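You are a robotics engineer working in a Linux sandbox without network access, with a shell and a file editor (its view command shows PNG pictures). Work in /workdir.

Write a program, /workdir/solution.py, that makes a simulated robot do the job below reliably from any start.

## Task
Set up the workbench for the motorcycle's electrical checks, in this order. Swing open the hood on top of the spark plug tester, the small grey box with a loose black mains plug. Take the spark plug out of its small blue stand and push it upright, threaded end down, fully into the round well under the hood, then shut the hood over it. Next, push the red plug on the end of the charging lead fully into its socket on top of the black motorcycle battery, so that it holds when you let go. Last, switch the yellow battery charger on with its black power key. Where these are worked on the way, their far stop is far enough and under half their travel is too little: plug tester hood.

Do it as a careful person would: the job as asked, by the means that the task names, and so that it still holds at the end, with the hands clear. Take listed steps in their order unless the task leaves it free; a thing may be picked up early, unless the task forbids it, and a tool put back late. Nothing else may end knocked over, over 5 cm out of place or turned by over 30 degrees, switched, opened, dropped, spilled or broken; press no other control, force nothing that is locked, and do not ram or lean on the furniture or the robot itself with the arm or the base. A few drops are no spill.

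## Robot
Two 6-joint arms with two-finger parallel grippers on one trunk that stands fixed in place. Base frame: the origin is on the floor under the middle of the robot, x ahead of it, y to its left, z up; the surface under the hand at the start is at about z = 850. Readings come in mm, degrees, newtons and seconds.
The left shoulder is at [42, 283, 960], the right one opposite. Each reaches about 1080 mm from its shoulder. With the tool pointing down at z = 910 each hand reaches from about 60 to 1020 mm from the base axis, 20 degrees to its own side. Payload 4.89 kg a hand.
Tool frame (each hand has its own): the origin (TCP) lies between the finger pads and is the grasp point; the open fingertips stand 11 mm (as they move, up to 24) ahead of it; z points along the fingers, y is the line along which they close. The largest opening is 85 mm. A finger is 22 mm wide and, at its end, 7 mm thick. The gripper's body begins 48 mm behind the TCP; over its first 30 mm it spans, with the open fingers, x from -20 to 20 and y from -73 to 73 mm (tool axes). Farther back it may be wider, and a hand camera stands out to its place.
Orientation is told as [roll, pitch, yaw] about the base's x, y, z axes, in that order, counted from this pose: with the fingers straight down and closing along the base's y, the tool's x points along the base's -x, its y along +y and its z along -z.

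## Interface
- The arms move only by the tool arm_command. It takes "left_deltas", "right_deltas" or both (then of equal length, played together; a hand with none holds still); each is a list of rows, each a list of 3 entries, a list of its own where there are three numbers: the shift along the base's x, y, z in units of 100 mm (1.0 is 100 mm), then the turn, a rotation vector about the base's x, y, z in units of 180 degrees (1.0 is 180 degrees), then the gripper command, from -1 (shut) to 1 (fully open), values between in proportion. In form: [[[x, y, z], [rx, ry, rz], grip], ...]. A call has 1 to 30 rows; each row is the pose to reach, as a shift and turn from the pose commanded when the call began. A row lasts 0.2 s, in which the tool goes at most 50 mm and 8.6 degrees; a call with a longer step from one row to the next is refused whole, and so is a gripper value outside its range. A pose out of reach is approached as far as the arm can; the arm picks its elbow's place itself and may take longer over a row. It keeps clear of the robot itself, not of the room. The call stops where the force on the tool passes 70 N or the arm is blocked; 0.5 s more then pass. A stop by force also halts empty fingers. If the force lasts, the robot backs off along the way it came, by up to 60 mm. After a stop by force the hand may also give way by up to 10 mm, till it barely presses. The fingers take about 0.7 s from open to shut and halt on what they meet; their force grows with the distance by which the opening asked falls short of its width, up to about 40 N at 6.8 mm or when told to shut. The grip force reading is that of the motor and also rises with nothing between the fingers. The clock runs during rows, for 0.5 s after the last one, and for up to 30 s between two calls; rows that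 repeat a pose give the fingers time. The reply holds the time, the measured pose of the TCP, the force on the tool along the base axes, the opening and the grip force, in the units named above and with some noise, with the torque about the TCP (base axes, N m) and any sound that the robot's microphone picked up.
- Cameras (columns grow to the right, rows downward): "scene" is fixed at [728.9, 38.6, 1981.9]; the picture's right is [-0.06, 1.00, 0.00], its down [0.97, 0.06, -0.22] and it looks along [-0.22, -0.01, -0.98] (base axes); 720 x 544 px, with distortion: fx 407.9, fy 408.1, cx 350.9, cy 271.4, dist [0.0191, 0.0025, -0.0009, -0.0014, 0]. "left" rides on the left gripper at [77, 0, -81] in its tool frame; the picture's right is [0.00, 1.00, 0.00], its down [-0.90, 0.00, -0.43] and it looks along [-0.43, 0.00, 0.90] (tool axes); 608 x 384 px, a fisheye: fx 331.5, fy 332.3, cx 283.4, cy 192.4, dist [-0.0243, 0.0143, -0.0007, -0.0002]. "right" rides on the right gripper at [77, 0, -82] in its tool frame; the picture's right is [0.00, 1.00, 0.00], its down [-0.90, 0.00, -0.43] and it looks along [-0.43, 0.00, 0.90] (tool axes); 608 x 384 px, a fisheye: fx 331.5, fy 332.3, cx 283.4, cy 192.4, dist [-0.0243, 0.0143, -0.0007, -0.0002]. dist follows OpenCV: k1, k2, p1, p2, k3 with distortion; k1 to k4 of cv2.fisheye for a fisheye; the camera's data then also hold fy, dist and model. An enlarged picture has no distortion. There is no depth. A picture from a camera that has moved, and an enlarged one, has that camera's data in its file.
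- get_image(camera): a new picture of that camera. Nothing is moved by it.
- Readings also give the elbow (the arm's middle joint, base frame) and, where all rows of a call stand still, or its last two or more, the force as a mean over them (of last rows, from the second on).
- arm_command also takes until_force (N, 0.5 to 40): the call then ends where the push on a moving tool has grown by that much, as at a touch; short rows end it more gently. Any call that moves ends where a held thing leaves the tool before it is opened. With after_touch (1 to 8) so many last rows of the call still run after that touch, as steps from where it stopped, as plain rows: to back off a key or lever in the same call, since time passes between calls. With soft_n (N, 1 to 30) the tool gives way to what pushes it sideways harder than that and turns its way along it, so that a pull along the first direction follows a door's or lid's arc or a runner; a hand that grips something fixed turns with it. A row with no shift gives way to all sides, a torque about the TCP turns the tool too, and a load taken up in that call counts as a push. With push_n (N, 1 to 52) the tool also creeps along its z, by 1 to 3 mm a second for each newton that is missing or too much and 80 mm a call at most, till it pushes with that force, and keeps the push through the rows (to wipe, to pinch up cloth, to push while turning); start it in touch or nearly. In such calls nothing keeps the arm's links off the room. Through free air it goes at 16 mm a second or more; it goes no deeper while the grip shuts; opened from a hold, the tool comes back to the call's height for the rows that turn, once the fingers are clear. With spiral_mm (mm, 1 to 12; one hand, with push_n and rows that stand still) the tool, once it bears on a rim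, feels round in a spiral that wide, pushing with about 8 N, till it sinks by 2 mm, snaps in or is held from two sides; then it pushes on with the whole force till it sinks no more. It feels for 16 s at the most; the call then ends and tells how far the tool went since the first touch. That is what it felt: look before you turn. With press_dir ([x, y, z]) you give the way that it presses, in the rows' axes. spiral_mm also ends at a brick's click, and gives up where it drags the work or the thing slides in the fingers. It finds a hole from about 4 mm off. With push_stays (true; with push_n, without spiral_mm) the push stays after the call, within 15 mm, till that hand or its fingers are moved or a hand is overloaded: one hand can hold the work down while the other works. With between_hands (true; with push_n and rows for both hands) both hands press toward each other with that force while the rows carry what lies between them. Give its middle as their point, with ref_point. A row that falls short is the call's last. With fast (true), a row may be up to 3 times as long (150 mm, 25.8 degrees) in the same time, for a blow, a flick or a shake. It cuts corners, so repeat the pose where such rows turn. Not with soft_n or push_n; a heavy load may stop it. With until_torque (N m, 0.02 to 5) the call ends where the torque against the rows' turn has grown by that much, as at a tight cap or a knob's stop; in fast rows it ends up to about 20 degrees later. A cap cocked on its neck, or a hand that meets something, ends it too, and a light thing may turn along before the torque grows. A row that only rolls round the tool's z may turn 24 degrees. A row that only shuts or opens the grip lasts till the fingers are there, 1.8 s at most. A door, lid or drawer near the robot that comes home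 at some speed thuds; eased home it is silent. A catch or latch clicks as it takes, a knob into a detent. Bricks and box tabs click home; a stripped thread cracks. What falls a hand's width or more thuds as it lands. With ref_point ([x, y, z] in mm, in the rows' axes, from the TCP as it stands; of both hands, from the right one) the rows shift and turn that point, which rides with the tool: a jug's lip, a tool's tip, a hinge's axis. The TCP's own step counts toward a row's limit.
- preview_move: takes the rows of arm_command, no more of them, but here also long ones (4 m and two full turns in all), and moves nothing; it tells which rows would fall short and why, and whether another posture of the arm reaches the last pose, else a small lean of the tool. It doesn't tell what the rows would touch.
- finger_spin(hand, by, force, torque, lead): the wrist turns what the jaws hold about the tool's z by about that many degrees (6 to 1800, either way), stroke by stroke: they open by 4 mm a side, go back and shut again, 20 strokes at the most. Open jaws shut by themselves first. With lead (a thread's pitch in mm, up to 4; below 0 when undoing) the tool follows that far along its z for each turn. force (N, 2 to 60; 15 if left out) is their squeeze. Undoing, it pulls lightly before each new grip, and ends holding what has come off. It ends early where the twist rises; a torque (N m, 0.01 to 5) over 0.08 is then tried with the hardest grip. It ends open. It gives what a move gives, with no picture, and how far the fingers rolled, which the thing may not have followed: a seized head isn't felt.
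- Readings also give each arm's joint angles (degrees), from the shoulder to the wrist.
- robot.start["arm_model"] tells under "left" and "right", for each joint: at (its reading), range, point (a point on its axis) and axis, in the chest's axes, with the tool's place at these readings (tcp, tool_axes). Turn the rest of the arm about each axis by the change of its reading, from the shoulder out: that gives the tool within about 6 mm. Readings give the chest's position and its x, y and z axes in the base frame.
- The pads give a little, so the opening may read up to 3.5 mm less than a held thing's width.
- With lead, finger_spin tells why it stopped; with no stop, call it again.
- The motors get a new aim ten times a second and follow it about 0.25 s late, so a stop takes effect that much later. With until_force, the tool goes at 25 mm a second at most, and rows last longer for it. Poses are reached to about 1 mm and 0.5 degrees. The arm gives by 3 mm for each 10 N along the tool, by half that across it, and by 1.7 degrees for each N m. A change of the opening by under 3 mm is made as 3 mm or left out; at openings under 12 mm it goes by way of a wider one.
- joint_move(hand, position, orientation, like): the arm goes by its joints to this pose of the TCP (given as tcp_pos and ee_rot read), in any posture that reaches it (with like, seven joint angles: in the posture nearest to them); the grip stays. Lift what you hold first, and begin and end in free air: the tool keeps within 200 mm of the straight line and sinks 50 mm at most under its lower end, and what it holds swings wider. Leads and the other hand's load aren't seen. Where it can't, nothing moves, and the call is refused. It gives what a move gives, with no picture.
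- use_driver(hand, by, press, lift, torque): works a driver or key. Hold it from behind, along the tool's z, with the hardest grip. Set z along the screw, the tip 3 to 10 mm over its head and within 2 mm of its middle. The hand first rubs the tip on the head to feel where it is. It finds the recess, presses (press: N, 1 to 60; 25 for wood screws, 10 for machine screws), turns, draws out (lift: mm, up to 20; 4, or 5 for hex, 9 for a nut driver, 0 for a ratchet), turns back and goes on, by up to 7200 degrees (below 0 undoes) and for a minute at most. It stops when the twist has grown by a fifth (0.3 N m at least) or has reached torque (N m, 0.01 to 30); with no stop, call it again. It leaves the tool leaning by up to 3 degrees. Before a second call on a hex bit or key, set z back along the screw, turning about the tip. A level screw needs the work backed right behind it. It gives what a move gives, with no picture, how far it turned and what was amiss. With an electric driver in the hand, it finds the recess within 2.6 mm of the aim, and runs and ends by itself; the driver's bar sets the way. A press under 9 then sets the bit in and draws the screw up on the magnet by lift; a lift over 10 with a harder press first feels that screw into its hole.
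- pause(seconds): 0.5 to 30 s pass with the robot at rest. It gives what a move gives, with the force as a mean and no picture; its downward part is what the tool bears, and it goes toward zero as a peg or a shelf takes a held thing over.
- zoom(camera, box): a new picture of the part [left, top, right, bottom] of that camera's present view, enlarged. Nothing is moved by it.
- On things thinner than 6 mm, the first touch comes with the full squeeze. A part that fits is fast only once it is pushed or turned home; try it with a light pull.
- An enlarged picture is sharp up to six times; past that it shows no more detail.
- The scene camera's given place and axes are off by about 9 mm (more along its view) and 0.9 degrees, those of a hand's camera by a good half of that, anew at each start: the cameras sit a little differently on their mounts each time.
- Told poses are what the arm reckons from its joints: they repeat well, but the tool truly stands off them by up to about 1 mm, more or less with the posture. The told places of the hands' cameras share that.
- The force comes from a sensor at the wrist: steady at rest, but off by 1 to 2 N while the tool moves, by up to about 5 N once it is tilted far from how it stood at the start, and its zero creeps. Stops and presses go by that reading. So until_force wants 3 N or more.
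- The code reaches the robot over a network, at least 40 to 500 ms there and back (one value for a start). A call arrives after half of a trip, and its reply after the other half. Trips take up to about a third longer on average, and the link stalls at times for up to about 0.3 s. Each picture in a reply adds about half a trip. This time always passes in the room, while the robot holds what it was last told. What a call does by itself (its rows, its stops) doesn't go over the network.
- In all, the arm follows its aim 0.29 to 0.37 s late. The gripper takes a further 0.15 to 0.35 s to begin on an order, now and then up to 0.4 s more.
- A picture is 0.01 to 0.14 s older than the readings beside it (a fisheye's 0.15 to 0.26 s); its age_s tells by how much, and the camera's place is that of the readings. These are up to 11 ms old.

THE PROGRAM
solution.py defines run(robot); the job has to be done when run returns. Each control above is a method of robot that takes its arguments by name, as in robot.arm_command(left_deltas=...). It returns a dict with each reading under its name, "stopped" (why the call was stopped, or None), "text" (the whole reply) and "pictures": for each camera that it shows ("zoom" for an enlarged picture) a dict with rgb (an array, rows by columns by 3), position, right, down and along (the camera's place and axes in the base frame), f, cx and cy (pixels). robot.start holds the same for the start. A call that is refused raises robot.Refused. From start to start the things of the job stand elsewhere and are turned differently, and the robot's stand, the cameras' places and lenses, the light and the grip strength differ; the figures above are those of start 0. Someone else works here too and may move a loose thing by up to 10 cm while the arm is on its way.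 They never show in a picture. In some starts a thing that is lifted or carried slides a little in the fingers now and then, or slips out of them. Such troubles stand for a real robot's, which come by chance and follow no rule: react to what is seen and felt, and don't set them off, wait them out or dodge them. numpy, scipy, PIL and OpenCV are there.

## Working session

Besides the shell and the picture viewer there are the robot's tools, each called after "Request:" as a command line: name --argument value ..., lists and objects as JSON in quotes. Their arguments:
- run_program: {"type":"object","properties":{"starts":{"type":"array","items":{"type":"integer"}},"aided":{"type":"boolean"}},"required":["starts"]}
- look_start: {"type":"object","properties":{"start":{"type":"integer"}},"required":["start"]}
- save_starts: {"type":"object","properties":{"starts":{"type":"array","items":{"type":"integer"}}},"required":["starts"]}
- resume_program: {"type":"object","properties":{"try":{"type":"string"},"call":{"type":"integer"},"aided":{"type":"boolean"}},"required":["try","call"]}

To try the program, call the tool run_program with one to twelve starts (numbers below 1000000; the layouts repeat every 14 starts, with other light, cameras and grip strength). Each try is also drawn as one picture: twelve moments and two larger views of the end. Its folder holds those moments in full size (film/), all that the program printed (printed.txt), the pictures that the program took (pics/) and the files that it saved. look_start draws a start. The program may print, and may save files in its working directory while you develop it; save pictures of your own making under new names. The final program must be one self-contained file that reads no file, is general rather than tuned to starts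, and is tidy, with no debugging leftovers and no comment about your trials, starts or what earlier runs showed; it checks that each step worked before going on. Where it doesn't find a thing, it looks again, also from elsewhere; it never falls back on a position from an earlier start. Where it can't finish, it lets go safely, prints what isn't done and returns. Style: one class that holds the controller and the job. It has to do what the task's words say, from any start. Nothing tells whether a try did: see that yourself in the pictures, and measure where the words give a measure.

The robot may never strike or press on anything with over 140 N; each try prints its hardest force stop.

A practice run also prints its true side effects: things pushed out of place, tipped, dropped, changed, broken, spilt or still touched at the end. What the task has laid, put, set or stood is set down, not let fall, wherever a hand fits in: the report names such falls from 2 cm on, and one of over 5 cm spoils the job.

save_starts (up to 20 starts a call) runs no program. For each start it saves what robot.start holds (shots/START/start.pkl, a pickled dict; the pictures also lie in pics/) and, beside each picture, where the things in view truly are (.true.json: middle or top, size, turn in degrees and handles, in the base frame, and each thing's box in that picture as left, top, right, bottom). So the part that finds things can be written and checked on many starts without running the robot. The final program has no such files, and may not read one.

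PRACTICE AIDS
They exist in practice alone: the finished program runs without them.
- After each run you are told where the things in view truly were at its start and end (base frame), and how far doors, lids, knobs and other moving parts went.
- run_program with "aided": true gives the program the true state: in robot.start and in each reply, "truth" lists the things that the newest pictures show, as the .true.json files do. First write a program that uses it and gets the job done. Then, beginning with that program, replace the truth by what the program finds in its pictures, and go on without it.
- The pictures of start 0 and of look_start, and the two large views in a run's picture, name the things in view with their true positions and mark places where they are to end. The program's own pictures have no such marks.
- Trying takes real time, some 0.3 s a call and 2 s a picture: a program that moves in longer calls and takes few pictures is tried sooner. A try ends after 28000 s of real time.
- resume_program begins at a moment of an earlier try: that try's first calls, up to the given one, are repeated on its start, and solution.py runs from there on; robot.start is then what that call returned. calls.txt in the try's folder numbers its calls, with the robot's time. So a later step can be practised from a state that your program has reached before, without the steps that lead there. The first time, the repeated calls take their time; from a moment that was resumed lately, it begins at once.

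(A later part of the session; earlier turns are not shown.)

```bash
cd /workdir && ls && wc -l *.py && cat vis.py && cat models.py
```

```text
aided.py
base.py
cal.py
cal2.py
cal3.py
calall.py
design.py
dump.py
ex1.py
ex2.py
ex3.py
ex4.py
ex5.py
ex6.py
look.py
models.py
mont.py
mounts.pkl
mounts0.pkl
pics
runs
shots
solution.py
start0
t1.py
t2.py
t3.py
t4.py
t5.py
t6.py
t7.py
t8.py
tmp
tri.py
tri2.py
vis.py
x0.npy
  149 aided.py
   55 base.py
   49 cal.py
   48 cal2.py
   10 cal3.py
   53 calall.py
   37 design.py
   16 dump.py
   33 ex1.py
   30 ex2.py
   48 ex3.py
   59 ex4.py
   16 ex5.py
   14 ex6.py
   34 look.py
   15 models.py
   11 mont.py
  163 solution.py
   12 t1.py
   12 t2.py
   12 t3.py
   13 t4.py
    9 t5.py
   18 t6.py
   42 t7.py
   22 t8.py
   35 tri.py
   15 tri2.py
  178 vis.py
 1208 total
import itertools
from types import SimpleNamespace
import cv2, numpy as np
from scipy.optimize import least_squares
from scipy.spatial.transform import Rotation

DOWN = np.diag([-1.0, 1.0, -1.0])
def turn(yaw=0.0, pitch=0.0):
    return Rotation.from_euler('ZY', [yaw, pitch], degrees=True).as_matrix()
def rotvec(v):
    return Rotation.from_rotvec(v, degrees=True).as_matrix()

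def make_view(pic, mount=np.zeros(6)):
    u, _, vt = np.linalg.svd(np.array([pic['right'], pic['down'], pic['along']], float).T)
    axes = u @ vt
    return SimpleNamespace(rgb=np.asarray(pic['rgb']), at=np.array(pic['position'], float) + axes @ mount[:3],
                           axes=axes @ rotvec(mount[3:]), f=pic['f'], centre=np.array([pic['cx'], pic['cy']]))

def fit_mount(views):
    sift = cv2.SIFT_create(2500, contrastThreshold=0.015, enable_precise_upscale=True)
    marks = []
    for v in views:
        keys, codes = sift.detectAndCompute(cv2.cvtColor(v.rgb, cv2.COLOR_RGB2GRAY), None)
        marks.append((np.array([[*((k.pt - v.centre) / v.f), 1] for k in keys]), codes))
    pairs = []
    for i, j in itertools.combinations(range(len(views)), 2):
        for a, b in cv2.BFMatcher().knnMatch(marks[i][1], marks[j][1], k=2):
            if a.distance < 0.75 * b.distance:
                pairs.append((i, j, marks[i][0][a.queryIdx], marks[j][0][a.trainIdx]))
    first, second, ray1, ray2 = map(np.array, zip(*pairs))
    told_axes, told_at = np.array([v.axes for v in views]), np.array([v.at for v in views])
    def misses(x):
        axes, at = told_axes @ rotvec(x[3:6]), told_at + told_axes @ x[:3]
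        ray = np.einsum('nij,nj->ni', axes[first], ray1)
        spot = at[first] + ray * ((x[6] - at[first, 2]) / ray[:, 2])[:, None]
        seen = np.einsum('nji,nj->ni', axes[second], spot - at[second])
        return (seen[:, :2] / seen[:, 2:] - ray2[:, :2]) * views[0].f
    x = np.r_[np.zeros(6), 850.0]
    near = np.linalg.norm(misses(x), axis=1) < 40
    for scale in (6, 2, 0.7):
        x = least_squares(lambda x: misses(x)[near].ravel(), x, loss='cauchy', f_scale=scale).x
    e=np.linalg.norm(misses(x), axis=1)
    return x, int((e < 1.5).sum()), np.median(e[e<3]), len(e)

BENCH=850.0
def box(x0, x1, y0, y1, z0, z1):
    return np.array(list(itertools.product((x0, x1), (y0, y1), (z0, z1))), float)
def drum(width, z0, z1, x=0.0, y=0.0):
    a = np.radians(np.arange(0, 360, 12))
    return np.array([[x + width / 2 * np.cos(t), y + width / 2 * np.sin(t), z] for z in (z0, z1) for t in a])
def placed(parts, axes, origin):
    return [(points @ axes.T + origin, colour) for points, colour in parts]
def project(view, points):
    c = (points - view.at) @ view.axes
    return view.centre + view.f * c[..., :2] / np.maximum(c[..., 2:], 1)
MIX=np.array([[1/3,1/3,1/3],[1,-1,0],[0,-1,1]]).T*[1,2,2]
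def tones(rgb):
    return (np.log(np.asarray(rgb, np.float32) + 12) @ MIX).astype(np.float32)
def sample(image, px):
    px = px.astype(np.float32); shape=px.shape[:-1]
    px = px.reshape(shape[0],-1,2)
    return cv2.remap(image, px[..., 0], px[..., 1], cv2.INTER_LINEAR, borderMode=cv2.BORDER_REPLICATE).reshape(shape+image.shape[2:])
def paint(outlines, size):
    labels = np.full(size, -1, np.int16)
    for k, px in enumerate(outlines):
        cv2.fillConvexPoly(labels, cv2.convexHull(np.round(px * 16).astype(np.int32)), k, shift=4)
    return labels

WOOD=(130,115,92); GREY=(62,68,70); BLACK=(3,5,3); DARK=(22,21,20); STEEL=(72,70,58); BLUE=(33,44,57); WHITE=(140,136,126)
RED=(90,25,22); YELLOW=(120,88,20); GOLD=(60,44,12); LCD=(103,120,104); SLATE=(48,47,46)
def block(x0,x1,y0,y1,z0,z1,c):
    return np.vstack([box(x0+c,x1-c,y0+c,y1-c,z0,z1),box(x0,x1,y0+c,y1-c,z0,z1-c),box(x0+c,x1-c,y0,y1,z0,z1-c)])

def edges(view, parts, spacing=5):
    """Points along the visible outline of each part."""
    outlines = [project(view, points) for points, _ in parts]
    labels = paint(outlines, view.rgb.shape[:2])
    colours = tones([colour or (0,0,0) for _, colour in parts] + [WOOD])
    offset = np.cumsum([0] + [len(px) for px in outlines])
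    found = []
    for k, px in enumerate(outlines):
        if parts[k][1] is None: continue
        hull = cv2.convexHull(px.astype(np.float32), returnPoints=False)[:, 0]
        a, b = hull, np.roll(hull, -1)
        length = np.linalg.norm(px[b] - px[a], axis=1)
        run = np.r_[0, np.cumsum(length)]
        along = np.arange(0, run[-1] - 0.01, max(spacing, run[-1] / 400))
        side = np.searchsorted(run, along, 'right') - 1
        share = (along - run[side]) / length[side]
        tangent = (px[b] - px[a])[side] / length[side, None]
        normal = tangent[:, ::-1] * [1, -1]
        at = px[a[side]] + tangent * (share * length[side])[:, None]
        def label(shift):
            q = np.clip(np.round(at + normal * shift).astype(int), 0, np.array(labels.shape[::-1]) - 1)
            return labels[q[:, 1], q[:, 0]]
        step = colours[k] - colours[label(1.8)]
        hidden = np.array([c is None for _, c in parts] + [False])
        ok = (label(-1.3) == k) & (np.linalg.norm(step, axis=1) > 0.15) & ~hidden[label(1.8)] & ((at > 3) & (at < np.array(labels.shape[::-1]) - 4)).all(1)
        found.append(np.c_[offset[k] + a[side], offset[k] + b[side], share, normal, step, np.full(len(at), k)][ok])
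    e = np.vstack(found)
    return SimpleNamespace(a=e[:, 0].astype(int), b=e[:, 1].astype(int), share=e[:, 2:3], normal=e[:, 3:5], step=e[:, 5:8], part=e[:, 8].astype(int))

def align(views, model, guess, reaches=(8, 5, 3, 1.5, 1), hold=None, detail=False):
    x = np.array(guess, float)
    hold = np.full(len(x), 1e3) if hold is None else np.array(hold, float)
    for reach in reaches:
        parts = model(*x)
        corners = [np.vstack([p for p, _ in m]) for m in [parts] + [model(*(x + d)) for d in np.eye(len(x)) * 0.1]]
        rows = []
        for v in views:
            e = edges(v, parts)
            if not len(e.a): continue
            px = [project(v, c) for c in corners]
            px = [p[e.a] * (1 - e.share) + p[e.b] * e.share for p in px]
            scale = v.f / np.linalg.norm(corners[0][e.a] - v.at, axis=1).mean()
            span = np.ceil(max(reach * scale, 2.5))
            s = np.arange(-span - 1, span + 1.1, 0.5)
            line = px[0][:, None] + e.normal[:, None] * s[:, None]
            side = e.normal[:, None, ::-1] * [2, -2]
            profile = sum(sample(v.tones, line + k * side) for k in (-1, 0, 1)) / 3
            size = np.linalg.norm(e.step, axis=1, keepdims=True)
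            drop = np.einsum('nsc,nc->ns', profile[:, :-4] - profile[:, 4:], e.step / size)
            s = s[2:-2]
            best = np.argmax(drop * np.exp(-0.7 * (s / span) ** 2), axis=1)
            n = np.arange(len(best))
            near = np.maximum(drop - 0.6 * drop[n, best][:, None], 0) * (np.abs(s - s[best][:, None]) < 2.1) + 1e-9 * (s == s[best][:, None])
            shift = (near * s).sum(1) / near.sum(1)
            trust = np.clip(drop[n, best] / (0.05 + 0.1 * size[:, 0]), 0, 1) ** 2
            slope = np.stack([((p - px[0]) * e.normal).sum(1) / 0.1 for p in px[1:]], 1)
            rows.append(np.c_[slope / span, shift / span, trust, np.full(len(n), span / max(1.5, 0.6 * scale)), e.part, np.full(len(n), span/scale)])
        if not rows: return x, 0.0
        rows = np.vstack(rows); k = len(x)
        slope, shift, trust, fine = rows[:, :k], rows[:, k], rows[:, k + 1], rows[:, k + 2]
        move = np.zeros(k)
        for width in (1, 0.5, 0.3, 0.2, 0.2):
            w = trust / (1 + ((shift - slope @ move) / width) ** 2)
            stiff = 1 / hold ** 2 * 4 / reach**2
            move = np.linalg.solve(slope.T @ (slope * w[:, None]) + np.diag(stiff + 0.02 / reach ** 2), slope.T @ (w * shift) + stiff * (guess - x))
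        x += move
    good = trust * (np.abs(shift - slope @ move) * fine < 1)
    if detail: return x, good.mean(), {int(p): (int((rows[:,k+3]==p).sum()), round(float(good[rows[:,k+3]==p].mean()),2), round(float(np.median(((shift - slope @ move)*rows[:,k+4])[rows[:,k+3]==p])),2)) for p in np.unique(rows[:,k+3])}
    return x, good.mean()

def draw(v, parts):
    im=np.clip(255*(v.rgb/255)**.6,0,255).astype(np.uint8)[:,:,::-1].copy()
    e=edges(v,parts); px=project(v,np.vstack([p for p,_ in parts])); px=px[e.a]*(1-e.share)+px[e.b]*e.share
    for p in px: cv2.circle(im,(int(p[0]*16),int(p[1]*16)),14,(0,255,0),-1,cv2.LINE_AA,4)
    return im

def search(view, parts, cell, turns, area, count=3):
    """Best places of a thing, by its outlines as seen from above."""
    above = SimpleNamespace(at=np.array([0, 0, BENCH + 3000]), axes=np.array([[0, 1, 0], [1, 0, 0], [0, 0, -1]]), f=6000, centre=np.array([300, 300]), rgb=np.zeros((600, 600)))
    e = edges(above, parts, 2 * cell)
    corners = np.vstack([p for p, _ in parts])
    keep = slice(None, None, len(e.a) // 90 + 1)
    points = (corners[e.a] * (1 - e.share) + corners[e.b] * e.share)[keep]
    normals = np.c_[e.normal[:, ::-1], np.zeros(len(e.a))][keep]
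    steps = (e.step / np.linalg.norm(e.step, axis=1, keepdims=True))[keep]
    pad = int(np.linalg.norm(points[:, :2], axis=1).max() / cell) + 1
    xs, ys = (np.arange(a - pad * cell, b + pad * cell, cell) for a, b in (area[:2], area[2:]))
    levels = np.round(points[:, 2] / 5) * 5
    slopes = {}
    for z in set(levels):
        px = project(view, np.stack([*np.meshgrid(xs, ys, indexing='ij'), np.full((len(xs), len(ys)), z)], -1))
        seen = ((px > 0) & (px < view.rgb.shape[1::-1])).all(-1, keepdims=True)
        flat = sample(cv2.GaussianBlur(view.tones, (0, 0), 0.9 * cell * view.f / (view.at[2] - z)), px)
        slope = np.concatenate(np.gradient(flat, axis=(0, 1)), -1)
        slopes[z] = seen * slope / np.sqrt((slope ** 2).sum(-1, keepdims=True) + 0.04 ** 2)
    rows, columns = len(xs) - 2 * pad, len(ys) - 2 * pad
    scores = np.zeros((len(turns), rows, columns), np.float32)
    for score, yaw in zip(scores, turns):
        offsets = np.round(points @ turn(yaw).T / cell).astype(int) + pad
        for (i, j, _), z, normal, step in zip(offsets, levels, normals @ turn(yaw).T, steps):
            score -= slopes[z][i:i + rows, j:j + columns] @ np.outer(normal[:2], step).ravel().astype(np.float32) / len(points)
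    best = scores.max(0)
    peaks = np.argwhere(best == cv2.dilate(best, np.ones((5, 5))))
    peaks = peaks[np.argsort(-best[tuple(peaks.T)])[:count]]
    return [(xs[i + pad], ys[j + pad], turns[scores[:, i, j].argmax()], best[i, j]) for i, j in peaks]
from vis import *
def upright(parts,x,y,yaw): return placed(parts,turn(yaw),[x,y,BENCH])
def tester(x,y,yaw,hood=0):
    body=[(block(-111,38.3,-69,69,0,60,2),GREY),(box(-105.7,-80.4,-14.8,54.5,60,60),BLACK),(drum(22,60,61,-90,-49),DARK),(drum(34,76,77),STEEL),(drum(16.8,76.7,76.7),DARK)]
    lid=[(box(-63.5,35.5,-31.6,31.6,61,163.6),None),(box(-82,-63.5,-15,15,160.6,163.6),None),(box(-63.5,35.5,-31.6,31.6,160.6,163.6),DARK if hood<40 else None)]
    H=np.array([38,0,62]); return upright(body+placed(lid,turn(0,hood),H-turn(0,hood)@H),x,y,yaw)
def spark(x,y,z,a,b):
    return placed([(drum(14,0,19),DARK),(drum(19.3,19,35),STEEL),(drum(11.4,35,69),WHITE),(drum(5.6,69,81.6),STEEL)],turn(a,b),[x,y,z])
def stand(x,y,yaw):
    return upright([(box(-21.5,21.5,-44.5,44.5,0,4),BLUE)]+[(drum(30,4,22,0,g*22.4),BLUE) for g in(-1,1)],x,y,yaw)
def battery(x,y,yaw):
    return upright([(box(-73,73,-43,43,0,115),SLATE),(block(-75.5,75.5,-43.8,43.8,115,125,1),SLATE),(drum(32.4,125,136.8),DARK),(drum(18.4,127.5,127.5),GOLD),(drum(13.4,127.5,127.5),DARK),(drum(6.1,127.5,127.5),GOLD)],x,y,yaw)
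def red(x,y,yaw): return upright([(np.vstack([drum(23.6,0,28.5),drum(21.6,29.5,29.5)]),RED)],x,y,yaw)
def charger(x,y,yaw,a=59,b=79.5,H=72,c=5,pa=52.6,pb=72,pz=73.5,l0=6,l1=39,lb=42.5,sx=-22,sy=23.2):
    return upright([(block(-a,a,-b,b,0,H,c),YELLOW),(box(-pa,pa,-pb,pb,pz,pz),DARK),(box(l0,l1,-lb,lb,pz,pz),LCD),(box(sx-10,sx+10,sy-6,sy+6,pz,84),WHITE)],x,y,yaw)
```

```bash
cd /workdir && cat aided.py && cat ex6.py && cat calall.py && cat look.py && cat dump.py
```

```text
import numpy as np, cv2, pickle
from scipy.spatial.transform import Rotation as Rot
np.set_printoptions(precision=1,suppress=True,linewidth=200)
DOWN = np.diag([-1.0, 1.0, -1.0])
CAM=np.array([77,0,-81.5]); ALONG=np.array([-0.43,0,0.9028])
def turn(yaw=0,pitch=0): return Rot.from_euler('ZY',[yaw,pitch],degrees=True).as_matrix()
import builtins
def print(*a):
    with open('log.txt','a') as f: builtins.print(*a,file=f)
class Stop(Exception): pass
class A:
    def __init__(s,robot):
        s.r=robot; s.last=robot.start; s.w={'left':85,'right':85}; s.ang={'left':np.zeros(2),'right':np.zeros(2)}
        s.T={}; s.note(robot.start,'start'); s.n=0
    def note(s,r,tag):
        for t in r.get('truth',[]):
            o=s.T.get(t['name']); s.T[t['name']]=t
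            if o and 'centre' in t and 'corners' not in t and (np.abs(np.subtract(o['centre'],t['centre'])).max()>2.5 or o.get('tilt')!=t.get('tilt')) and t['name']!='plug tester hood':
                print('  moved',tag,t['name'],o['centre'],'->',t['centre'],t.get('yaw'),t.get('tilt'))
    def pos(s,h): return np.array(s.last[h+'_tcp_pos'],float)
    def ori(s,h): return Rot.from_euler('xyz',s.last[h+'_ee_rot'],degrees=True).as_matrix()@DOWN
    def show(s,tag,h):
        r=s.last; heard=[l for l in r['text'].split('\n') if l.startswith('heard')]
        print(tag,r['clock'],r[h+'_tcp_pos'],r[h+'_ee_rot'],'F',r[h+'_contact_force'],'w',r[h+'_grip_width'],(r['stopped'] or '')[:90],heard)
    def rows(s,h,poses):
        p0,R0=s.pos(h),s.ori(h)
        return [[list((p-p0)/100),list(Rot.from_matrix(turn(*a)@DOWN@R0.T).as_rotvec()/np.pi),s.w[h]/42.5-1] for p,a in poses]
    def play(s,h,poses,ok=False,**k):
        for i in range(0,len(poses),28):
            rows=s.rows(h,poses[i:i+28])
            s.last=s.r.arm_command(**{h+'_deltas':rows+[rows[-1]]*(0 if 'push_n' in k else 1)},**k)
            if 'heard' in s.last['text']: s.show('  sound',h)
            if s.last['stopped'] or 'out of reach' in s.last['text']:
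                if ok: break
                s.show('STOP',h); print([l for l in s.last['text'].split('\n') if 'reach' in l]); raise Stop()
        s.ang[h]=poses[-1][1]
    def go(s,h,p=None,yaw=None,pitch=None,w=None,step=35,**k):
        p0,a0=s.pos(h),s.ang[h]
        p=p0 if p is None else np.array(p,float); a=np.array([a0[0] if yaw is None else yaw,a0[1] if pitch is None else pitch],float)
        if w is not None: s.w[h]=w
        n=int(max(1,np.ceil(np.linalg.norm(p-p0)/step),np.ceil(np.linalg.norm(a-a0)/7)))
        s.play(h,[(p0+(p-p0)*f,a0+(a-a0)*f) for f in np.arange(1,n+1)/n],**k)
    def grip(s,h,w):
        s.w[h]=w; s.last=s.r.arm_command(**{h+'_deltas':[[[0,0,0],[0,0,0],w/42.5-1]]*2})
    def shot(s,cam,box,name):
        r=s.r.zoom(camera=cam,box=[int(b) for b in box]) if box else s.r.get_image(camera=cam)
        p=r['pictures']['zoom' if box else cam]; s.note(r,name)
        q=dict(p); q['rgb']=cv2.imencode('.png',p['rgb'][:,:,::-1])[1]
        pickle.dump(dict(pic=q,state={k:v for k,v in s.last.items() if k!='pictures'},truth=dict(s.T),keys=list(r),cam=cam),open(f'{s.n:02d}_{name}.pkl','wb')); s.n+=1
    def look(s,h,P,dist,yaw,pitch,half,name):
        R=turn(yaw,pitch)@DOWN
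        s.go(h,np.array(P)-R@(CAM+ALONG*dist),yaw,pitch,w=85); s.shot(h,[283-half,192-half,283+half,192+half],name)
    def park(s,h):
        g=1 if h=='left' else -1
        p=s.pos(h); s.go(h,[min(p[0],620),p[1],max(p[2],1180)]); s.go(h,[560,g*420,1260],0,0,w=85)
    def calib(s,h):
        g=1 if h=='left' else -1
        for i,(x,y,z,yaw,pitch) in enumerate([(560,150,1120,-30,25),(560,260,1120,-140,-15),(450,330,1120,-70,-10),(450,200,1270,0,10),(480,100,1120,70,-10),(340,200,1120,0,-20)]):
            s.go(h,[x,g*y,z],g*yaw,pitch); s.shot(h,[113,0,453,340],f'cal_{h}{i}')
    def c(s,n): return np.array(s.T[n].get('centre',s.T[n].get('top')),float)
    def hood(s,a0,a1):
        h='right'
        for k in range(3):
            c=s.c('spark plug tester'); yaw=s.T['spark plug tester']['yaw']+90; c[2]=850
            o=c+turn(yaw)@[36,0,0]
            s.look(h,o+turn(yaw)@[-25,0,100],290,yaw,0,140,f'hood{a0}')
            if np.abs(s.c('spark plug tester')-c)[:2].max()<3: break
        def pose(a): return o+turn(yaw)@(np.array([38,0,62])+turn(0,a)@[-126.5,0,109.5]),np.array([yaw,a-45.])
        p,a=pose(a0); back=-(turn(*a)@DOWN)[:,2]*45
        s.go(h,p+back+[0,0,25],*a,w=50); s.go(h,p+back); s.shot(h,[143,90,423,370],f'pre{a0}')
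        s.go(h,p,step=5,until_force=6); s.grip(h,24); s.show('tab',h)
        s.play(h,[pose(x) for x in np.linspace(a0,a1,20)[1:]]); s.show('arc',h)
        s.play(h,[pose(x) for x in a1+np.sign(a1-a0)*np.arange(.5,6.1,.5)],ok=True,until_force=4); s.show('end',h)
        s.grip(h,50); s.go(h,s.pos(h)-s.ori(h)[:,2]*45); s.go(h,s.pos(h)+[0,0,50])
        if a0>40:
            s.look(h,o+turn(yaw)@[-25,0,100],290,yaw,0,140,f'prepress'); print('hood',s.T['plug tester hood']['now'],s.T['spark plug']['tilt'])
            s.go(h,o+turn(yaw)@[-54,0,215],yaw,0,w=0); s.go(h,o+turn(yaw)@[-54,0,175],step=2,until_force=5,ok=True); s.show('press',h); s.go(h,s.pos(h)+[0,0,40])
        s.look(h,o+turn(yaw)@[-25,0,100],290,yaw,0,140,f'after{a0}')
        print('hood',s.T['plug tester hood']['now'],s.T['spark plug']['tilt']); s.park(h)
    def clear(s,p,R,w):
        P=[(x,g*y,z) for g in(-1,1) for x,y,z in [(x,w/2+13,z) for x in(-11,11) for z in(22,-20)]+[(x,y,z) for x in(-17,17) for y,z in((w/2+33,-25),(68,-62),(68,-85))]+[(-55,17,-85),(63,15,-95),(98,15,-83),(80,15,-83),(27,27,-105),(-27,27,-105),(0,40,-95)]]
        P=p+np.array(P)@R.T; best=1e9
        for n in('motorcycle battery','battery charger','ultrasonic bath'):
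            t=s.T[n]; q=np.abs((P-t['centre'])@turn(t['yaw']))-np.array(t['size'])/2
            best=min(best,(np.linalg.norm(np.maximum(q[:,:2],0),axis=1)+np.minimum(q[:,:2].max(1),0)+np.maximum(q[:,2],0)).min())
        return best
    def held(s,name,n):
        s.shot('left',[193,130,373,310],name); print('   in hand',name,s.c(n)-s.pos('left'),s.T[n].get('tilt'),'w',s.last['left_grip_width'])
    def run(s):
        s.shot('scene',None,'scene0')
        s.park('left'); s.calib('right')
        s.hood(0,76)
        h='left'; s.calib(h)
        s.look(h,s.c('plug tester well')+[-25,0,20],290,0,0,140,'tester_open')
        s.look(h,s.c('plug tester well')+[0,0,19],250,0,0,50,'well')
        for k in range(3):
            c=s.c('spark plug'); s.go(h,[c[0],c[1],1100]); s.look(h,c,230,0,0,90,'stand')
            if np.abs(s.c('spark plug')-c).max()>3: continue
            s.go(h,[c[0],c[1],975],w=40); s.shot(h,[183,100,383,300],'stand_near')
            if np.abs(s.c('spark plug')-c).max()<3: break
        s.go(h,[c[0],c[1],917],step=5,until_force=6); s.grip(h,0); s.held('sp0','spark plug')
        s.go(h,s.pos(h)+[0,0,25],step=8); s.go(h,s.pos(h)+[0,0,70]); s.held('sp1','spark plug')
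        w=s.c('plug tester well')
        s.go(h,[w[0]-35,w[1]+90*np.sign(c[1]-w[1]),1012]); s.go(h,[w[0]-35,w[1],1012]);  s.go(h,[w[0],w[1],1012]); s.held('sp2','spark plug')
        s.look('right',[w[0],w[1],950],400,90,-45,45,'obs')
        if s.last['left_grip_width']>5:
            w=s.c('plug tester well'); d=s.c('spark plug')-s.pos(h)
            s.go(h,[w[0]-d[0],w[1]-d[1],1000]); s.held('sp3','spark plug'); s.shot('right',[238,147,328,237],'obs2')
            s.go(h,[w[0]-d[0],w[1]-d[1],960],step=3,until_force=5,ok=True); s.show('touch',h); s.held('sp4','spark plug')
            s.last=s.r.arm_command(left_deltas=[[[0,0,0],[0,0,0],-1]]*6,push_n=15); s.show('push',h)
            s.grip(h,35); s.show('open',h)
        s.go(h,s.pos(h)+[0,0,60],step=20); s.show('up',h)
        s.shot('right',[238,147,328,237],'obs3'); s.park('right'); s.look(h,w+[0,0,40],250,0,0,70,'seated'); s.look(h,w+[-25,0,20],330,0,0,170,'seated_wide'); print('spark',s.T['spark plug'])
        s.park(h); s.shot('scene',None,'scene1')
        s.hood(80,4)
        s.look(h,[760,120,900],420,0,-10,190,'far')
        for k in range(3):
            c=s.c('motorcycle battery'); c[2]=980; s.look(h,c,230,0,0,130,'battery')
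            if np.abs(s.c('motorcycle battery')-c)[:2].max()<3: break
        for k in range(3):
            c=s.c('charging plug'); s.go(h,[c[0]-52,c[1],1085]); s.look(h,c,300,0,0,70,'red')
            if np.abs(s.c('charging plug')-c).max()>3: continue
            ly=s.T['charging plug']['yaw']+90
            sc={y:min(18,s.clear(np.array([c[0],c[1],887]),turn(y)@DOWN,40))-abs((y-ly+90)%180-90)*.1-abs(y)*.02 for y in range(-150,180,5) if abs((y-ly+90)%180-90)<=55}
            gy=max(sc,key=sc.get); print('grasp yaw',gy,ly,s.clear(np.array([c[0],c[1],887]),turn(gy)@DOWN,40))
            s.go(h,[c[0],c[1],1050],gy,w=40); s.go(h,[c[0],c[1],935],step=8,until_force=8); s.shot(h,[183,100,383,300],'red_near')
            if np.abs(s.c('charging plug')-c).max()<3: break
            s.go(h,[c[0],c[1],1030])
        s.go(h,[c[0],c[1],887],step=5,until_force=6); s.grip(h,0); s.held('rp0','charging plug')
        s.go(h,s.pos(h)+[0,0,60],step=15); s.held('rp1','charging plug')
        s.go(h,[c[0],c[1],1050],step=20); s.held('rp2','charging plug')
        w=s.c('motorcycle battery'); s.go(h,[w[0],w[1],1050],ly,step=20); s.held('rp3','charging plug')
        if s.last['left_grip_width']>5:
            w=s.c('motorcycle battery'); d=s.c('charging plug')-s.pos(h)
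            s.go(h,[w[0]-d[0],w[1]-d[1],1036]); s.held('rp4','charging plug')
            s.go(h,[w[0]-d[0],w[1]-d[1],1005],step=2,until_force=4,ok=True); s.show('touch',h)
            s.last=s.r.arm_command(left_deltas=[[[0,0,0],[0,0,0],-1]]*8,push_n=30,spiral_mm=4); s.show('push',h); print([l for l in s.last['text'].split('\n') if not l.startswith(('left_','right_','chest','clock','left joints'))]); s.held('rp5','charging plug')
            s.grip(h,45); s.show('open',h)
        s.go(h,s.pos(h)+[0,0,40],step=20); s.show('up',h)
        w[2]=990; s.look(h,w,230,0,0,130,'plugged'); s.look(h,[760,120,900],420,0,-10,190,'far2'); print('red',s.T['charging plug'])
        k=s.c('charger power key')+[0,0,2]
        s.look(h,k+[20,35,0],310,0,-28,110,'charger')
        R=turn(0,-28)@DOWN; tip=R@[11,0,24]
        s.go(h,k+[0,0,20]-tip,w=0); s.grip(h,0); s.go(h,k+[0,0,-6]-tip,step=2,until_force=4,ok=True); s.show('key',h)
        s.go(h,s.pos(h)+[0,0,30]); s.look(h,k+[20,35,0],310,0,-28,110,'charger_on')
        s.park(h)
def run(robot):
    try: A(robot).run()
    except Stop: print('stopped')
def run(robot):
    s=A(robot); h='left'; s.w[h]=0
    P=builtins.print
    def brief(r): return {k:v for k,v in r.items() if k not in('pictures','truth','text') and not k.startswith(('left_','right_','chest'))}
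    for d in ([0,0,.3],[3,0,1],[-1,-7,2]):
        r=robot.preview_move(left_deltas=[[[0,0,.2],[0,0,0],-1],[d,[0,0,0],-1]]); P(list(r),repr(r['text']))
    r=robot.preview_move(left_deltas=[[[0,0,.2],[0,0,.5],-1],[[0,0,.2],[0,0,.99],-1],[[0,0,.2],[0,0,-.6],-1]]); P(repr(r['text']))
    s.last=robot.pause(seconds=.5); s.show('pause',h)
    s.last=robot.arm_command(left_deltas=[[[0,0,0],[0,0,0],-1]]*12,push_n=30); s.show('push',h)
    s.last=robot.arm_command(left_deltas=[[[0,0,0],[0,0,0],-1]]*3); s.show('still',h)
    for k in range(14):
        s.last=robot.arm_command(left_deltas=[[[0,0,.015],[0,0,0],-1]]*4); s.show('pull',h)
    r=robot.zoom(camera='scene',box=[200,100,500,420]); p=r['pictures']['zoom']; P({k:v for k,v in p.items() if k!='rgb'},p['rgb'].shape)
    r=robot.zoom(camera='left',box=[400,20,560,120]); p=r['pictures']['zoom']; P({k:v for k,v in p.items() if k!='rgb'},p['rgb'].shape)
import glob,pickle,time,sys
from dump import ld
from vis import *
from base import rpy
np.set_printoptions(precision=2,suppress=True,linewidth=200)
CAM=np.array([76.9,0,-81.5]); c,s=np.cos(np.radians(25.5)),np.sin(np.radians(25.5)); AX=np.array([[0,1,0],[-c,0,-s],[-s,0,c]]).T
def mkview(p,m):
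    h=p['cam']; R=rpy(*p['state'][h+'_ee_rot']); t=np.array(p['state'][h+'_tcp_pos'])
    return SimpleNamespace(rgb=p['rgb'],at=t+R@(m[:3]+rotvec(m[3:6])@CAM),axes=R@rotvec(m[3:6])@AX,f=p['f'],centre=np.array([p['cx'],p['cy']]),R=R,t=t)
def fingers(x,y,z,w=85,tip=10.9,th=7,half=10.55,back=-26,r=4,pad=2):
    a=np.radians([0,30,60,90]); prof=[(s*(half-r+r*np.cos(t)),tip-r+r*np.sin(t)) for s in(-1,1) for t in a]+[(-half,back),(half,back)]
    P=[(np.array([[x,g*y,z] for x,z in prof for y in(w/2+a,w/2+b)]),c) for a,b,c in((pad,th,(60,60,60)),(0,pad,(20,20,20))) for g in(-1,1)]
    P=[(box(-10,10,g*(w/2+5),g*(w/2+30),-60,3),None) for g in(-1,1)]+P+[(box(-12,12,g*(w/2-1),g*(w/2+30),-60,back+1),None) for g in(-1,1)]
    return placed(P,np.eye(3),-np.array([x,y,z]))
def pairs(views):
    sift = cv2.SIFT_create(2500, contrastThreshold=0.015, enable_precise_upscale=True)
    marks = []
    for v in views:
        keys, codes = sift.detectAndCompute(cv2.cvtColor(v.rgb, cv2.COLOR_RGB2GRAY), None)
        marks.append((np.array([[*((k.pt - v.centre) / v.f), 1] for k in keys]), codes))
    out=[]
    for i, j in itertools.combinations(range(len(views)), 2):
        m=[a for a, b in cv2.BFMatcher().knnMatch(marks[i][1], marks[j][1], k=2) if a.distance < 0.8 * b.distance]
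        a,b=marks[i][0][[k.queryIdx for k in m]],marks[j][0][[k.trainIdx for k in m]]
        ok=np.linalg.norm(miss(views[i],views[j],a,b,850),axis=1)<40
        a,b=a[ok],b[ok]
        if len(a)<12: continue
        H,ok=cv2.findHomography(a[:,:2],b[:,:2],cv2.RANSAC,1.2/views[0].f); ok=ok[:,0]>0
        if ok.sum()>=10: out.append((i,j,a[ok],b[ok]))
    return out
def miss(v,w,a,b,z):
    ray=a@v.axes.T
    return project(w,v.at+ray*((z-v.at[2])/ray[:,2:]))-(w.centre+w.f*b[:,:2])
def calib(P,mode):
    m=np.r_[np.zeros(6),850.]; pr=pairs([mkview(p,m) for p in P])
    def res(m):
        V=[mkview(p,m) for p in P]
        return np.concatenate([(miss(V[i],V[j],a,b,m[6])*np.sqrt(10/(len(a)+10))).ravel() for i,j,a,b in pr])
    m=least_squares(res,m,loss='soft_l1',f_scale=1).x; m0=m.copy()
    mean=np.mean([tones(p['rgb']) for p in P],0)
    for k in range(2):
        v=SimpleNamespace(rgb=mean,tones=cv2.GaussianBlur(mean,(0,0),1),at=rotvec(m[3:6])@CAM,axes=rotvec(m[3:6])@AX,f=P[0]['f'],centre=np.array([P[0]['cx'],P[0]['cy']]))
        m[:3],q,d=align([v],fingers,m[:3],(3,2,1,.5,.5),detail=True)
        m[3:]=least_squares(lambda y:res(np.r_[m[:3],y]),m[3:],loss='soft_l1',f_scale=1).x
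    return m0,m,q,d,[len(a) for _,_,a,_ in pr],res(m).std()
if __name__=='__main__':
  out={};out0={}; D=[]
  for r in sorted(glob.glob('runs/01[01]_*')):
    for h in('left','right'):
        P=[ld(f) for f in sorted(glob.glob(f'{r}/*_cal_{h}?.pkl'))]
        m0,m,q,d,n,e=calib(P,0); out[r,h]=m; out0[r,h]=m0; print(r[-7:],h[0],m,(m-m0)[:6],round(q,2),len(n),sum(n),round(e,2)); D.append(m-m0)
  print(d,np.mean(D,0),np.std(D,0))
  pickle.dump(out,open('mounts.pkl','wb')); pickle.dump(out0,open('mounts0.pkl','wb'))
import glob,pickle,sys
from dump import ld
from vis import *
np.set_printoptions(precision=2,suppress=True,linewidth=200)
import os
from calall import mkview
M=pickle.load(open(os.environ.get('MM','mounts.pkl'),'rb'))
RUNS=sorted(glob.glob('runs/01[01]_*'))
def get(r,name):
    fs=glob.glob(f'{r}/[0-9]*_{name}.pkl')
    if not fs: return None
    p=ld(sorted(fs)[-1]); v=mkview(p,M[r,p['cam']]) if p['cam']!='scene' else make_view(p); v.pic=p; v.T=p['truth']; v.state=p['state']; v.cam=p['cam']; v.tones=cv2.GaussianBlur(tones(v.rgb),(0,0),1); return v
def ortho(v,c,half,res,yaw=0):
    a=np.arange(-half,half,res)+res/2; X,Y=np.meshgrid(a,a,indexing='ij')
    P=np.stack([X,Y,0*X],-1)@turn(yaw).T+c
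    return sample(v.rgb,project(v,P)).astype(np.float32)
def grid(im,half,step):
    im=np.clip(255*(im/255)**.6,0,255).astype(np.uint8)[:,:,::-1].copy(); k=im.shape[0]/2/half
    for a in range(-int(half//step)*step,int(half),step):
        p=int((a+half)*k); cv2.line(im,(p,0),(p,8),(0,255,0)); cv2.putText(im,str(a),(p-10,20),0,.35,(0,255,0)); cv2.line(im,(0,p),(8,p),(0,255,0)); cv2.putText(im,str(a),(10,p+4),0,.35,(0,255,0))
    return im
if __name__=='__main__':
    out=[]
    def avg(name,f,half,res,step):
        L=[ortho(v,*f(v)[:1],half,res,*f(v)[1:]) for r in RUNS if (v:=get(r,name))]
        out.append(grid(np.mean(L,0),half,step))
    well=lambda v,z:np.r_[v.T['plug tester well']['top'][:2],850+z]
    avg('tester_open',lambda v:(well(v,61)+[-36,0,0],),100,1/3,20)
    avg('well',lambda v:(well(v,79),),25,1/12,5)
    avg('stand',lambda v:(np.r_[v.T['spark plug stand']['centre'][:2],854],),60,1/5,10)
    avg('battery',lambda v:(np.r_[v.T['motorcycle battery']['centre'][:2],850+127],v.T['motorcycle battery']['yaw']-90),100,1/3,20)
    avg('battery',lambda v:(np.r_[v.T['motorcycle battery']['centre'][:2],850+129],),25,1/12,5)
    avg('charger',lambda v:(np.r_[v.T['battery charger']['centre'][:2],850+74],),100,1/3,20)
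    cv2.imwrite('tmp/a.png',np.vstack([np.hstack(out[:3]),np.hstack(out[3:])]))
import sys,pickle,cv2,numpy as np,os
def ld(f):
    d=pickle.load(open(f,'rb')); p=d['pic']
    if p['rgb'].ndim<3: p['rgb']=cv2.imdecode(p['rgb'],1)[:,:,::-1].copy()
    p['state']=d['state']; p['truth']=d.get('truth'); p['cam']=d.get('cam'); return p
if __name__=='__main__':
    out,cols,size=sys.argv[1],int(sys.argv[2]),int(sys.argv[3])
    ims=[]
    for f in sys.argv[4:]:
        im=ld(f)['rgb'][:,:,::-1]; s=size/im.shape[1]
        im=cv2.resize(im,None,fx=s,fy=s,interpolation=cv2.INTER_AREA if s<1 else cv2.INTER_CUBIC)
        cv2.putText(im,f.split('/')[-2][-8:]+' '+os.path.basename(f)[:-4],(4,14),0,0.45,(0,255,0),1); ims.append(im)
    H=max(i.shape[0] for i in ims)
    ims=[cv2.copyMakeBorder(i,0,H-i.shape[0],0,size-i.shape[1],cv2.BORDER_CONSTANT) for i in ims]
    while len(ims)%cols: ims.append(np.zeros_like(ims[0]))
    cv2.imwrite(out,np.vstack([np.hstack(ims[i:i+cols]) for i in range(0,len(ims),cols)]))
```

Request:
resume_program --try "runs/010_start3" --call 125 --aided true

```text
start 3: the program ran to its end; ended at 235 s after 23 calls; force stops 0; side effects: charge plug is still touched; picture: runs/012_start3/film.png
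truly, at the start (base frame, mm): plug tester hood middle [385.0, -50.0, 973.0], turned to -0.0 degrees (shut 0.0, open 80.0); spark plug middle [420.0, 192.0, 896.0], turned -90.0 degrees; plug tester well top [400.0, -50.0, 910.0], turned -90.0 degrees; motorcycle battery middle [676.0, 195.0, 921.0], turned 86.0 degrees; charger power key middle [935.0, 108.0, 924.0], slid to -0.0 (shut 0.0, open 2.0); plug test key middle [310.0, -99.0, 911.0], slid to -0.0 (shut 0.0, open 2.0); spark plug tester plug middle [440.0, -200.0, 871.0], turned -90.0 degrees; spark plug tester cord middle [391.0, -159.0, 868.0]; spark plug tester middle [364.0, -50.0, 889.0], turned -90.0 degrees; sponge middle [530.0, -205.0, 866.0]; copper paste tin middle [525.0, 260.0, 863.0], turned -90.0 degrees; wire brush middle [625.0, -110.0, 870.0], turned -90.0 degrees; spark plug stand middle [420.0, 170.0, 861.0], turned -90.0 degrees; radiator cap middle [635.0, 330.0, 856.0], turned -90.0 degrees; bronze bush middle [720.0, 350.0, 890.0], slid to 0.0 (shut 0.0, open 26.0); float bowl middle [700.0, -178.0, 867.0], turned -80.0 degrees
truly, at the end (base frame, mm): plug tester hood middle [385.0, -50.0, 973.0], turned to -0.0 degrees (shut 0.0, open 80.0); spark plug middle [399.0, -51.0, 951.0], turned -83.0 degrees; plug tester well top [400.0, -50.0, 910.0], turned -90.0 degrees; motorcycle battery middle [676.0, 195.0, 921.0], turned 86.0 degrees; charger power key middle [935.0, 108.0, 924.0], slid to -0.0 (shut 0.0, open 2.0); charging plug middle [676.0, 195.0, 994.0], turned -90.0 degrees; charging lead middle [816.0, 207.0, 895.0]; bronze bush middle [720.0, 350.0, 890.0], slid to 0.0 (shut 0.0, open 26.0); spanner middle [580.0, 120.0, 854.0], turned -90.0 degrees; radiator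 cap middle [635.0, 330.0, 856.0], turned -90.0 degrees; suspension rocker middle [720.0, 350.0, 864.0], turned -90.0 degrees; copper paste tin middle [525.0, 260.0, 863.0], turned -90.0 degrees; charger voltage slider middle [936.0, 173.0, 930.0], slid to 24.0 (shut 0.0, open 24.0); spark plug stand middle [420.0, 170.0, 861.0], turned -90.0 degrees; press ram middle [910.0, 390.0, 1045.0], slid to 0.0 (shut 0.0, open 36.0); front sprocket middle [700.0, -70.0, 854.0], turned -90.0 degrees
truly, parts that move: plug tester hood turns from 0 (shut) to 80 (open) degrees: -0 at the start, -0 to 80 on the way, -0 at the end; charger power key slides from 0 (shut) to 2 (open) mm: -0 at the start, -0 to -0 on the way, -0 at the end; plug test key slides from 0 (shut) to 2 (open) mm: -0 at the start, -0 to -0 on the way, -0 at the end; bronze bush slides from 0 (shut) to 26 (open) mm: 0 at the start, 0 to 0 on the way, 0 at the end; press ram slides from 0 (shut) to 36 (open) mm: 0 at the start, 0 to 0 on the way, 0 at the end; bath timer dial turns from 0 (shut) to 90 (open) degrees: 0 at the start, 0 to 0 on the way, 0 at the end; bath start key slides from 0 (shut) to 2 (open) mm: -0 at the start, -0 to -0 on the way, -0 at the end; press lever turns from 0 (shut) to 114 (open) degrees: 0 at the start, 0 to 0 on the way, 0 at the end
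['stopped', 'text', 'every row is in reach', 'truth', 'pictures'] 'every row is in reach'
['stopped', 'text', 'left hand would fall short', 'truth', 'pictures'] 'left hand would fall short: row 2 (row 2: joint 3 at its end (1 is at the shoulder); short by 112.0 mm and 0.0 degrees; no clear posture reaches the last pose from here)'
['stopped', 'text', 'left hand would fall short', 'truth', 'pictures'] 'left hand would fall short: row 2 (row 2: joint 3 at its end (1 is at the shoulder); short by 352.0 mm and 0.0 degrees; no clear posture reaches the last pose from here)'
'left hand would fall short: row 2 (row 2: joint 6 at its end (1 is at the shoulder); short by 1.0 mm and 11.0 degrees; another posture of the arm reaches the last pose)'
{'position': array([ 199.6,   97. , 1964.4]), 'right': array([-0., -1.,  0.]), 'down': array([-1. ,  0. , -0.3]), 'along': array([ 0.3, -0. , -1. ]), 'f': 735.3, 'cx': 361.1, 'cy': 292.2, 'age_s': 0.043} (546, 720, 3)
{'position': array([ 599.4,  195. , 1097.3]), 'right': array([-0.,  1.,  0.]), 'down': array([0.9, 0. , 0.4]), 'along': array([ 0.4,  0. , -0.9]), 'f': 654.9, 'cx': -245.7, 'cy': 645.2, 'age_s': 0.209} (608, 608, 3)
```

```bash
cd /workdir && cat runs/012_start3/log.txt; ls runs/012_start3; ls runs/012_start3/pics | tail -5; cat runs/012_start3/calls.txt | tail -28 | cut -c1-200
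```

```text
pause 207.7 [675.4, 194.3, 1021.5] [0.1, 0.0, 0.2] F [0.5, -0.2, -0.5] w 24.0  []
push 210.8 [675.7, 194.6, 1014.6] [0.1, -0.6, 0.2] F [-1.7, 1.1, 29.7] w 24.0  ['heard: snap']
still 212.2 [675.7, 194.6, 1014.6] [0.1, -0.6, 0.2] F [-1.6, 1.0, 29.6] w 24.0  []
pull 213.8 [675.8, 194.6, 1014.6] [0.1, -0.5, 0.2] F [-0.9, 1.1, 26.1] w 24.0  []
pull 215.4 [675.8, 194.6, 1014.6] [0.1, -0.5, 0.2] F [-0.7, 0.8, 23.7] w 24.0  []
pull 217.0 [675.8, 194.6, 1014.6] [0.1, -0.5, 0.2] F [-0.4, 0.5, 19.8] w 24.0  []
pull 218.6 [675.8, 194.6, 1014.6] [0.1, -0.4, 0.2] F [-0.2, 0.3, 17.6] w 24.0  []
pull 220.2 [675.9, 194.6, 1014.6] [0.1, -0.4, 0.2] F [0.7, -0.3, 13.5] w 24.0  []
pull 221.8 [675.9, 194.6, 1014.6] [0.1, -0.3, 0.2] F [0.8, 0.1, 11.7] w 24.0  []
pull 223.4 [675.9, 194.7, 1014.6] [0.1, -0.3, 0.2] F [1.7, 0.1, 7.3] w 24.0  []
pull 225.0 [675.9, 194.7, 1014.6] [0.1, -0.3, 0.2] F [1.9, -0.3, 5.2] w 24.0  []
pull 226.6 [675.9, 194.7, 1014.6] [0.1, -0.2, 0.2] F [2.3, -0.6, 1.3] w 24.0  []
pull 228.2 [675.9, 194.7, 1014.6] [0.1, -0.2, 0.2] F [2.9, -0.7, -0.6] w 24.0  []
pull 229.8 [675.9, 194.7, 1014.7] [0.1, -0.1, 0.2] F [3.1, -0.8, -4.9] w 24.0  []
pull 231.4 [675.9, 194.7, 1014.7] [0.1, -0.1, 0.2] F [3.4, -0.9, -7.0] w 24.0  []
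pull 233.0 [675.9, 194.7, 1014.8] [0.1, 0.0, 0.2] F [4.1, -0.9, -10.6] w 24.0  []
pull 234.6 [675.9, 194.3, 1015.4] [0.1, 0.0, 0.2] F [2.9, -0.7, -11.5] w 24.0  []
calls.txt
film
film.png
log.txt
pics
printed.txt
solution.py
177_zoom.json
177_zoom.png
178_zoom.json
178_zoom.png
121 201.6 s arm_command
122 201.7 s zoom
123 203.0 s arm_command
124 203.2 s zoom
125 205.9 s arm_command
126 206.1 s preview_move
127 206.2 s preview_move
128 206.4 s preview_move
129 206.5 s preview_move
130 207.7 s pause
131 210.8 s arm_command
132 212.2 s arm_command
133 213.8 s arm_command
134 215.4 s arm_command
135 217.0 s arm_command
136 218.6 s arm_command
137 220.2 s arm_command
138 221.8 s arm_command
139 223.4 s arm_command
140 225.0 s arm_command
141 226.6 s arm_command
142 228.2 s arm_command
143 229.8 s arm_command
144 231.4 s arm_command
145 233.0 s arm_command
146 234.6 s arm_command
147 234.7 s zoom
148 235.0 s zoom
```

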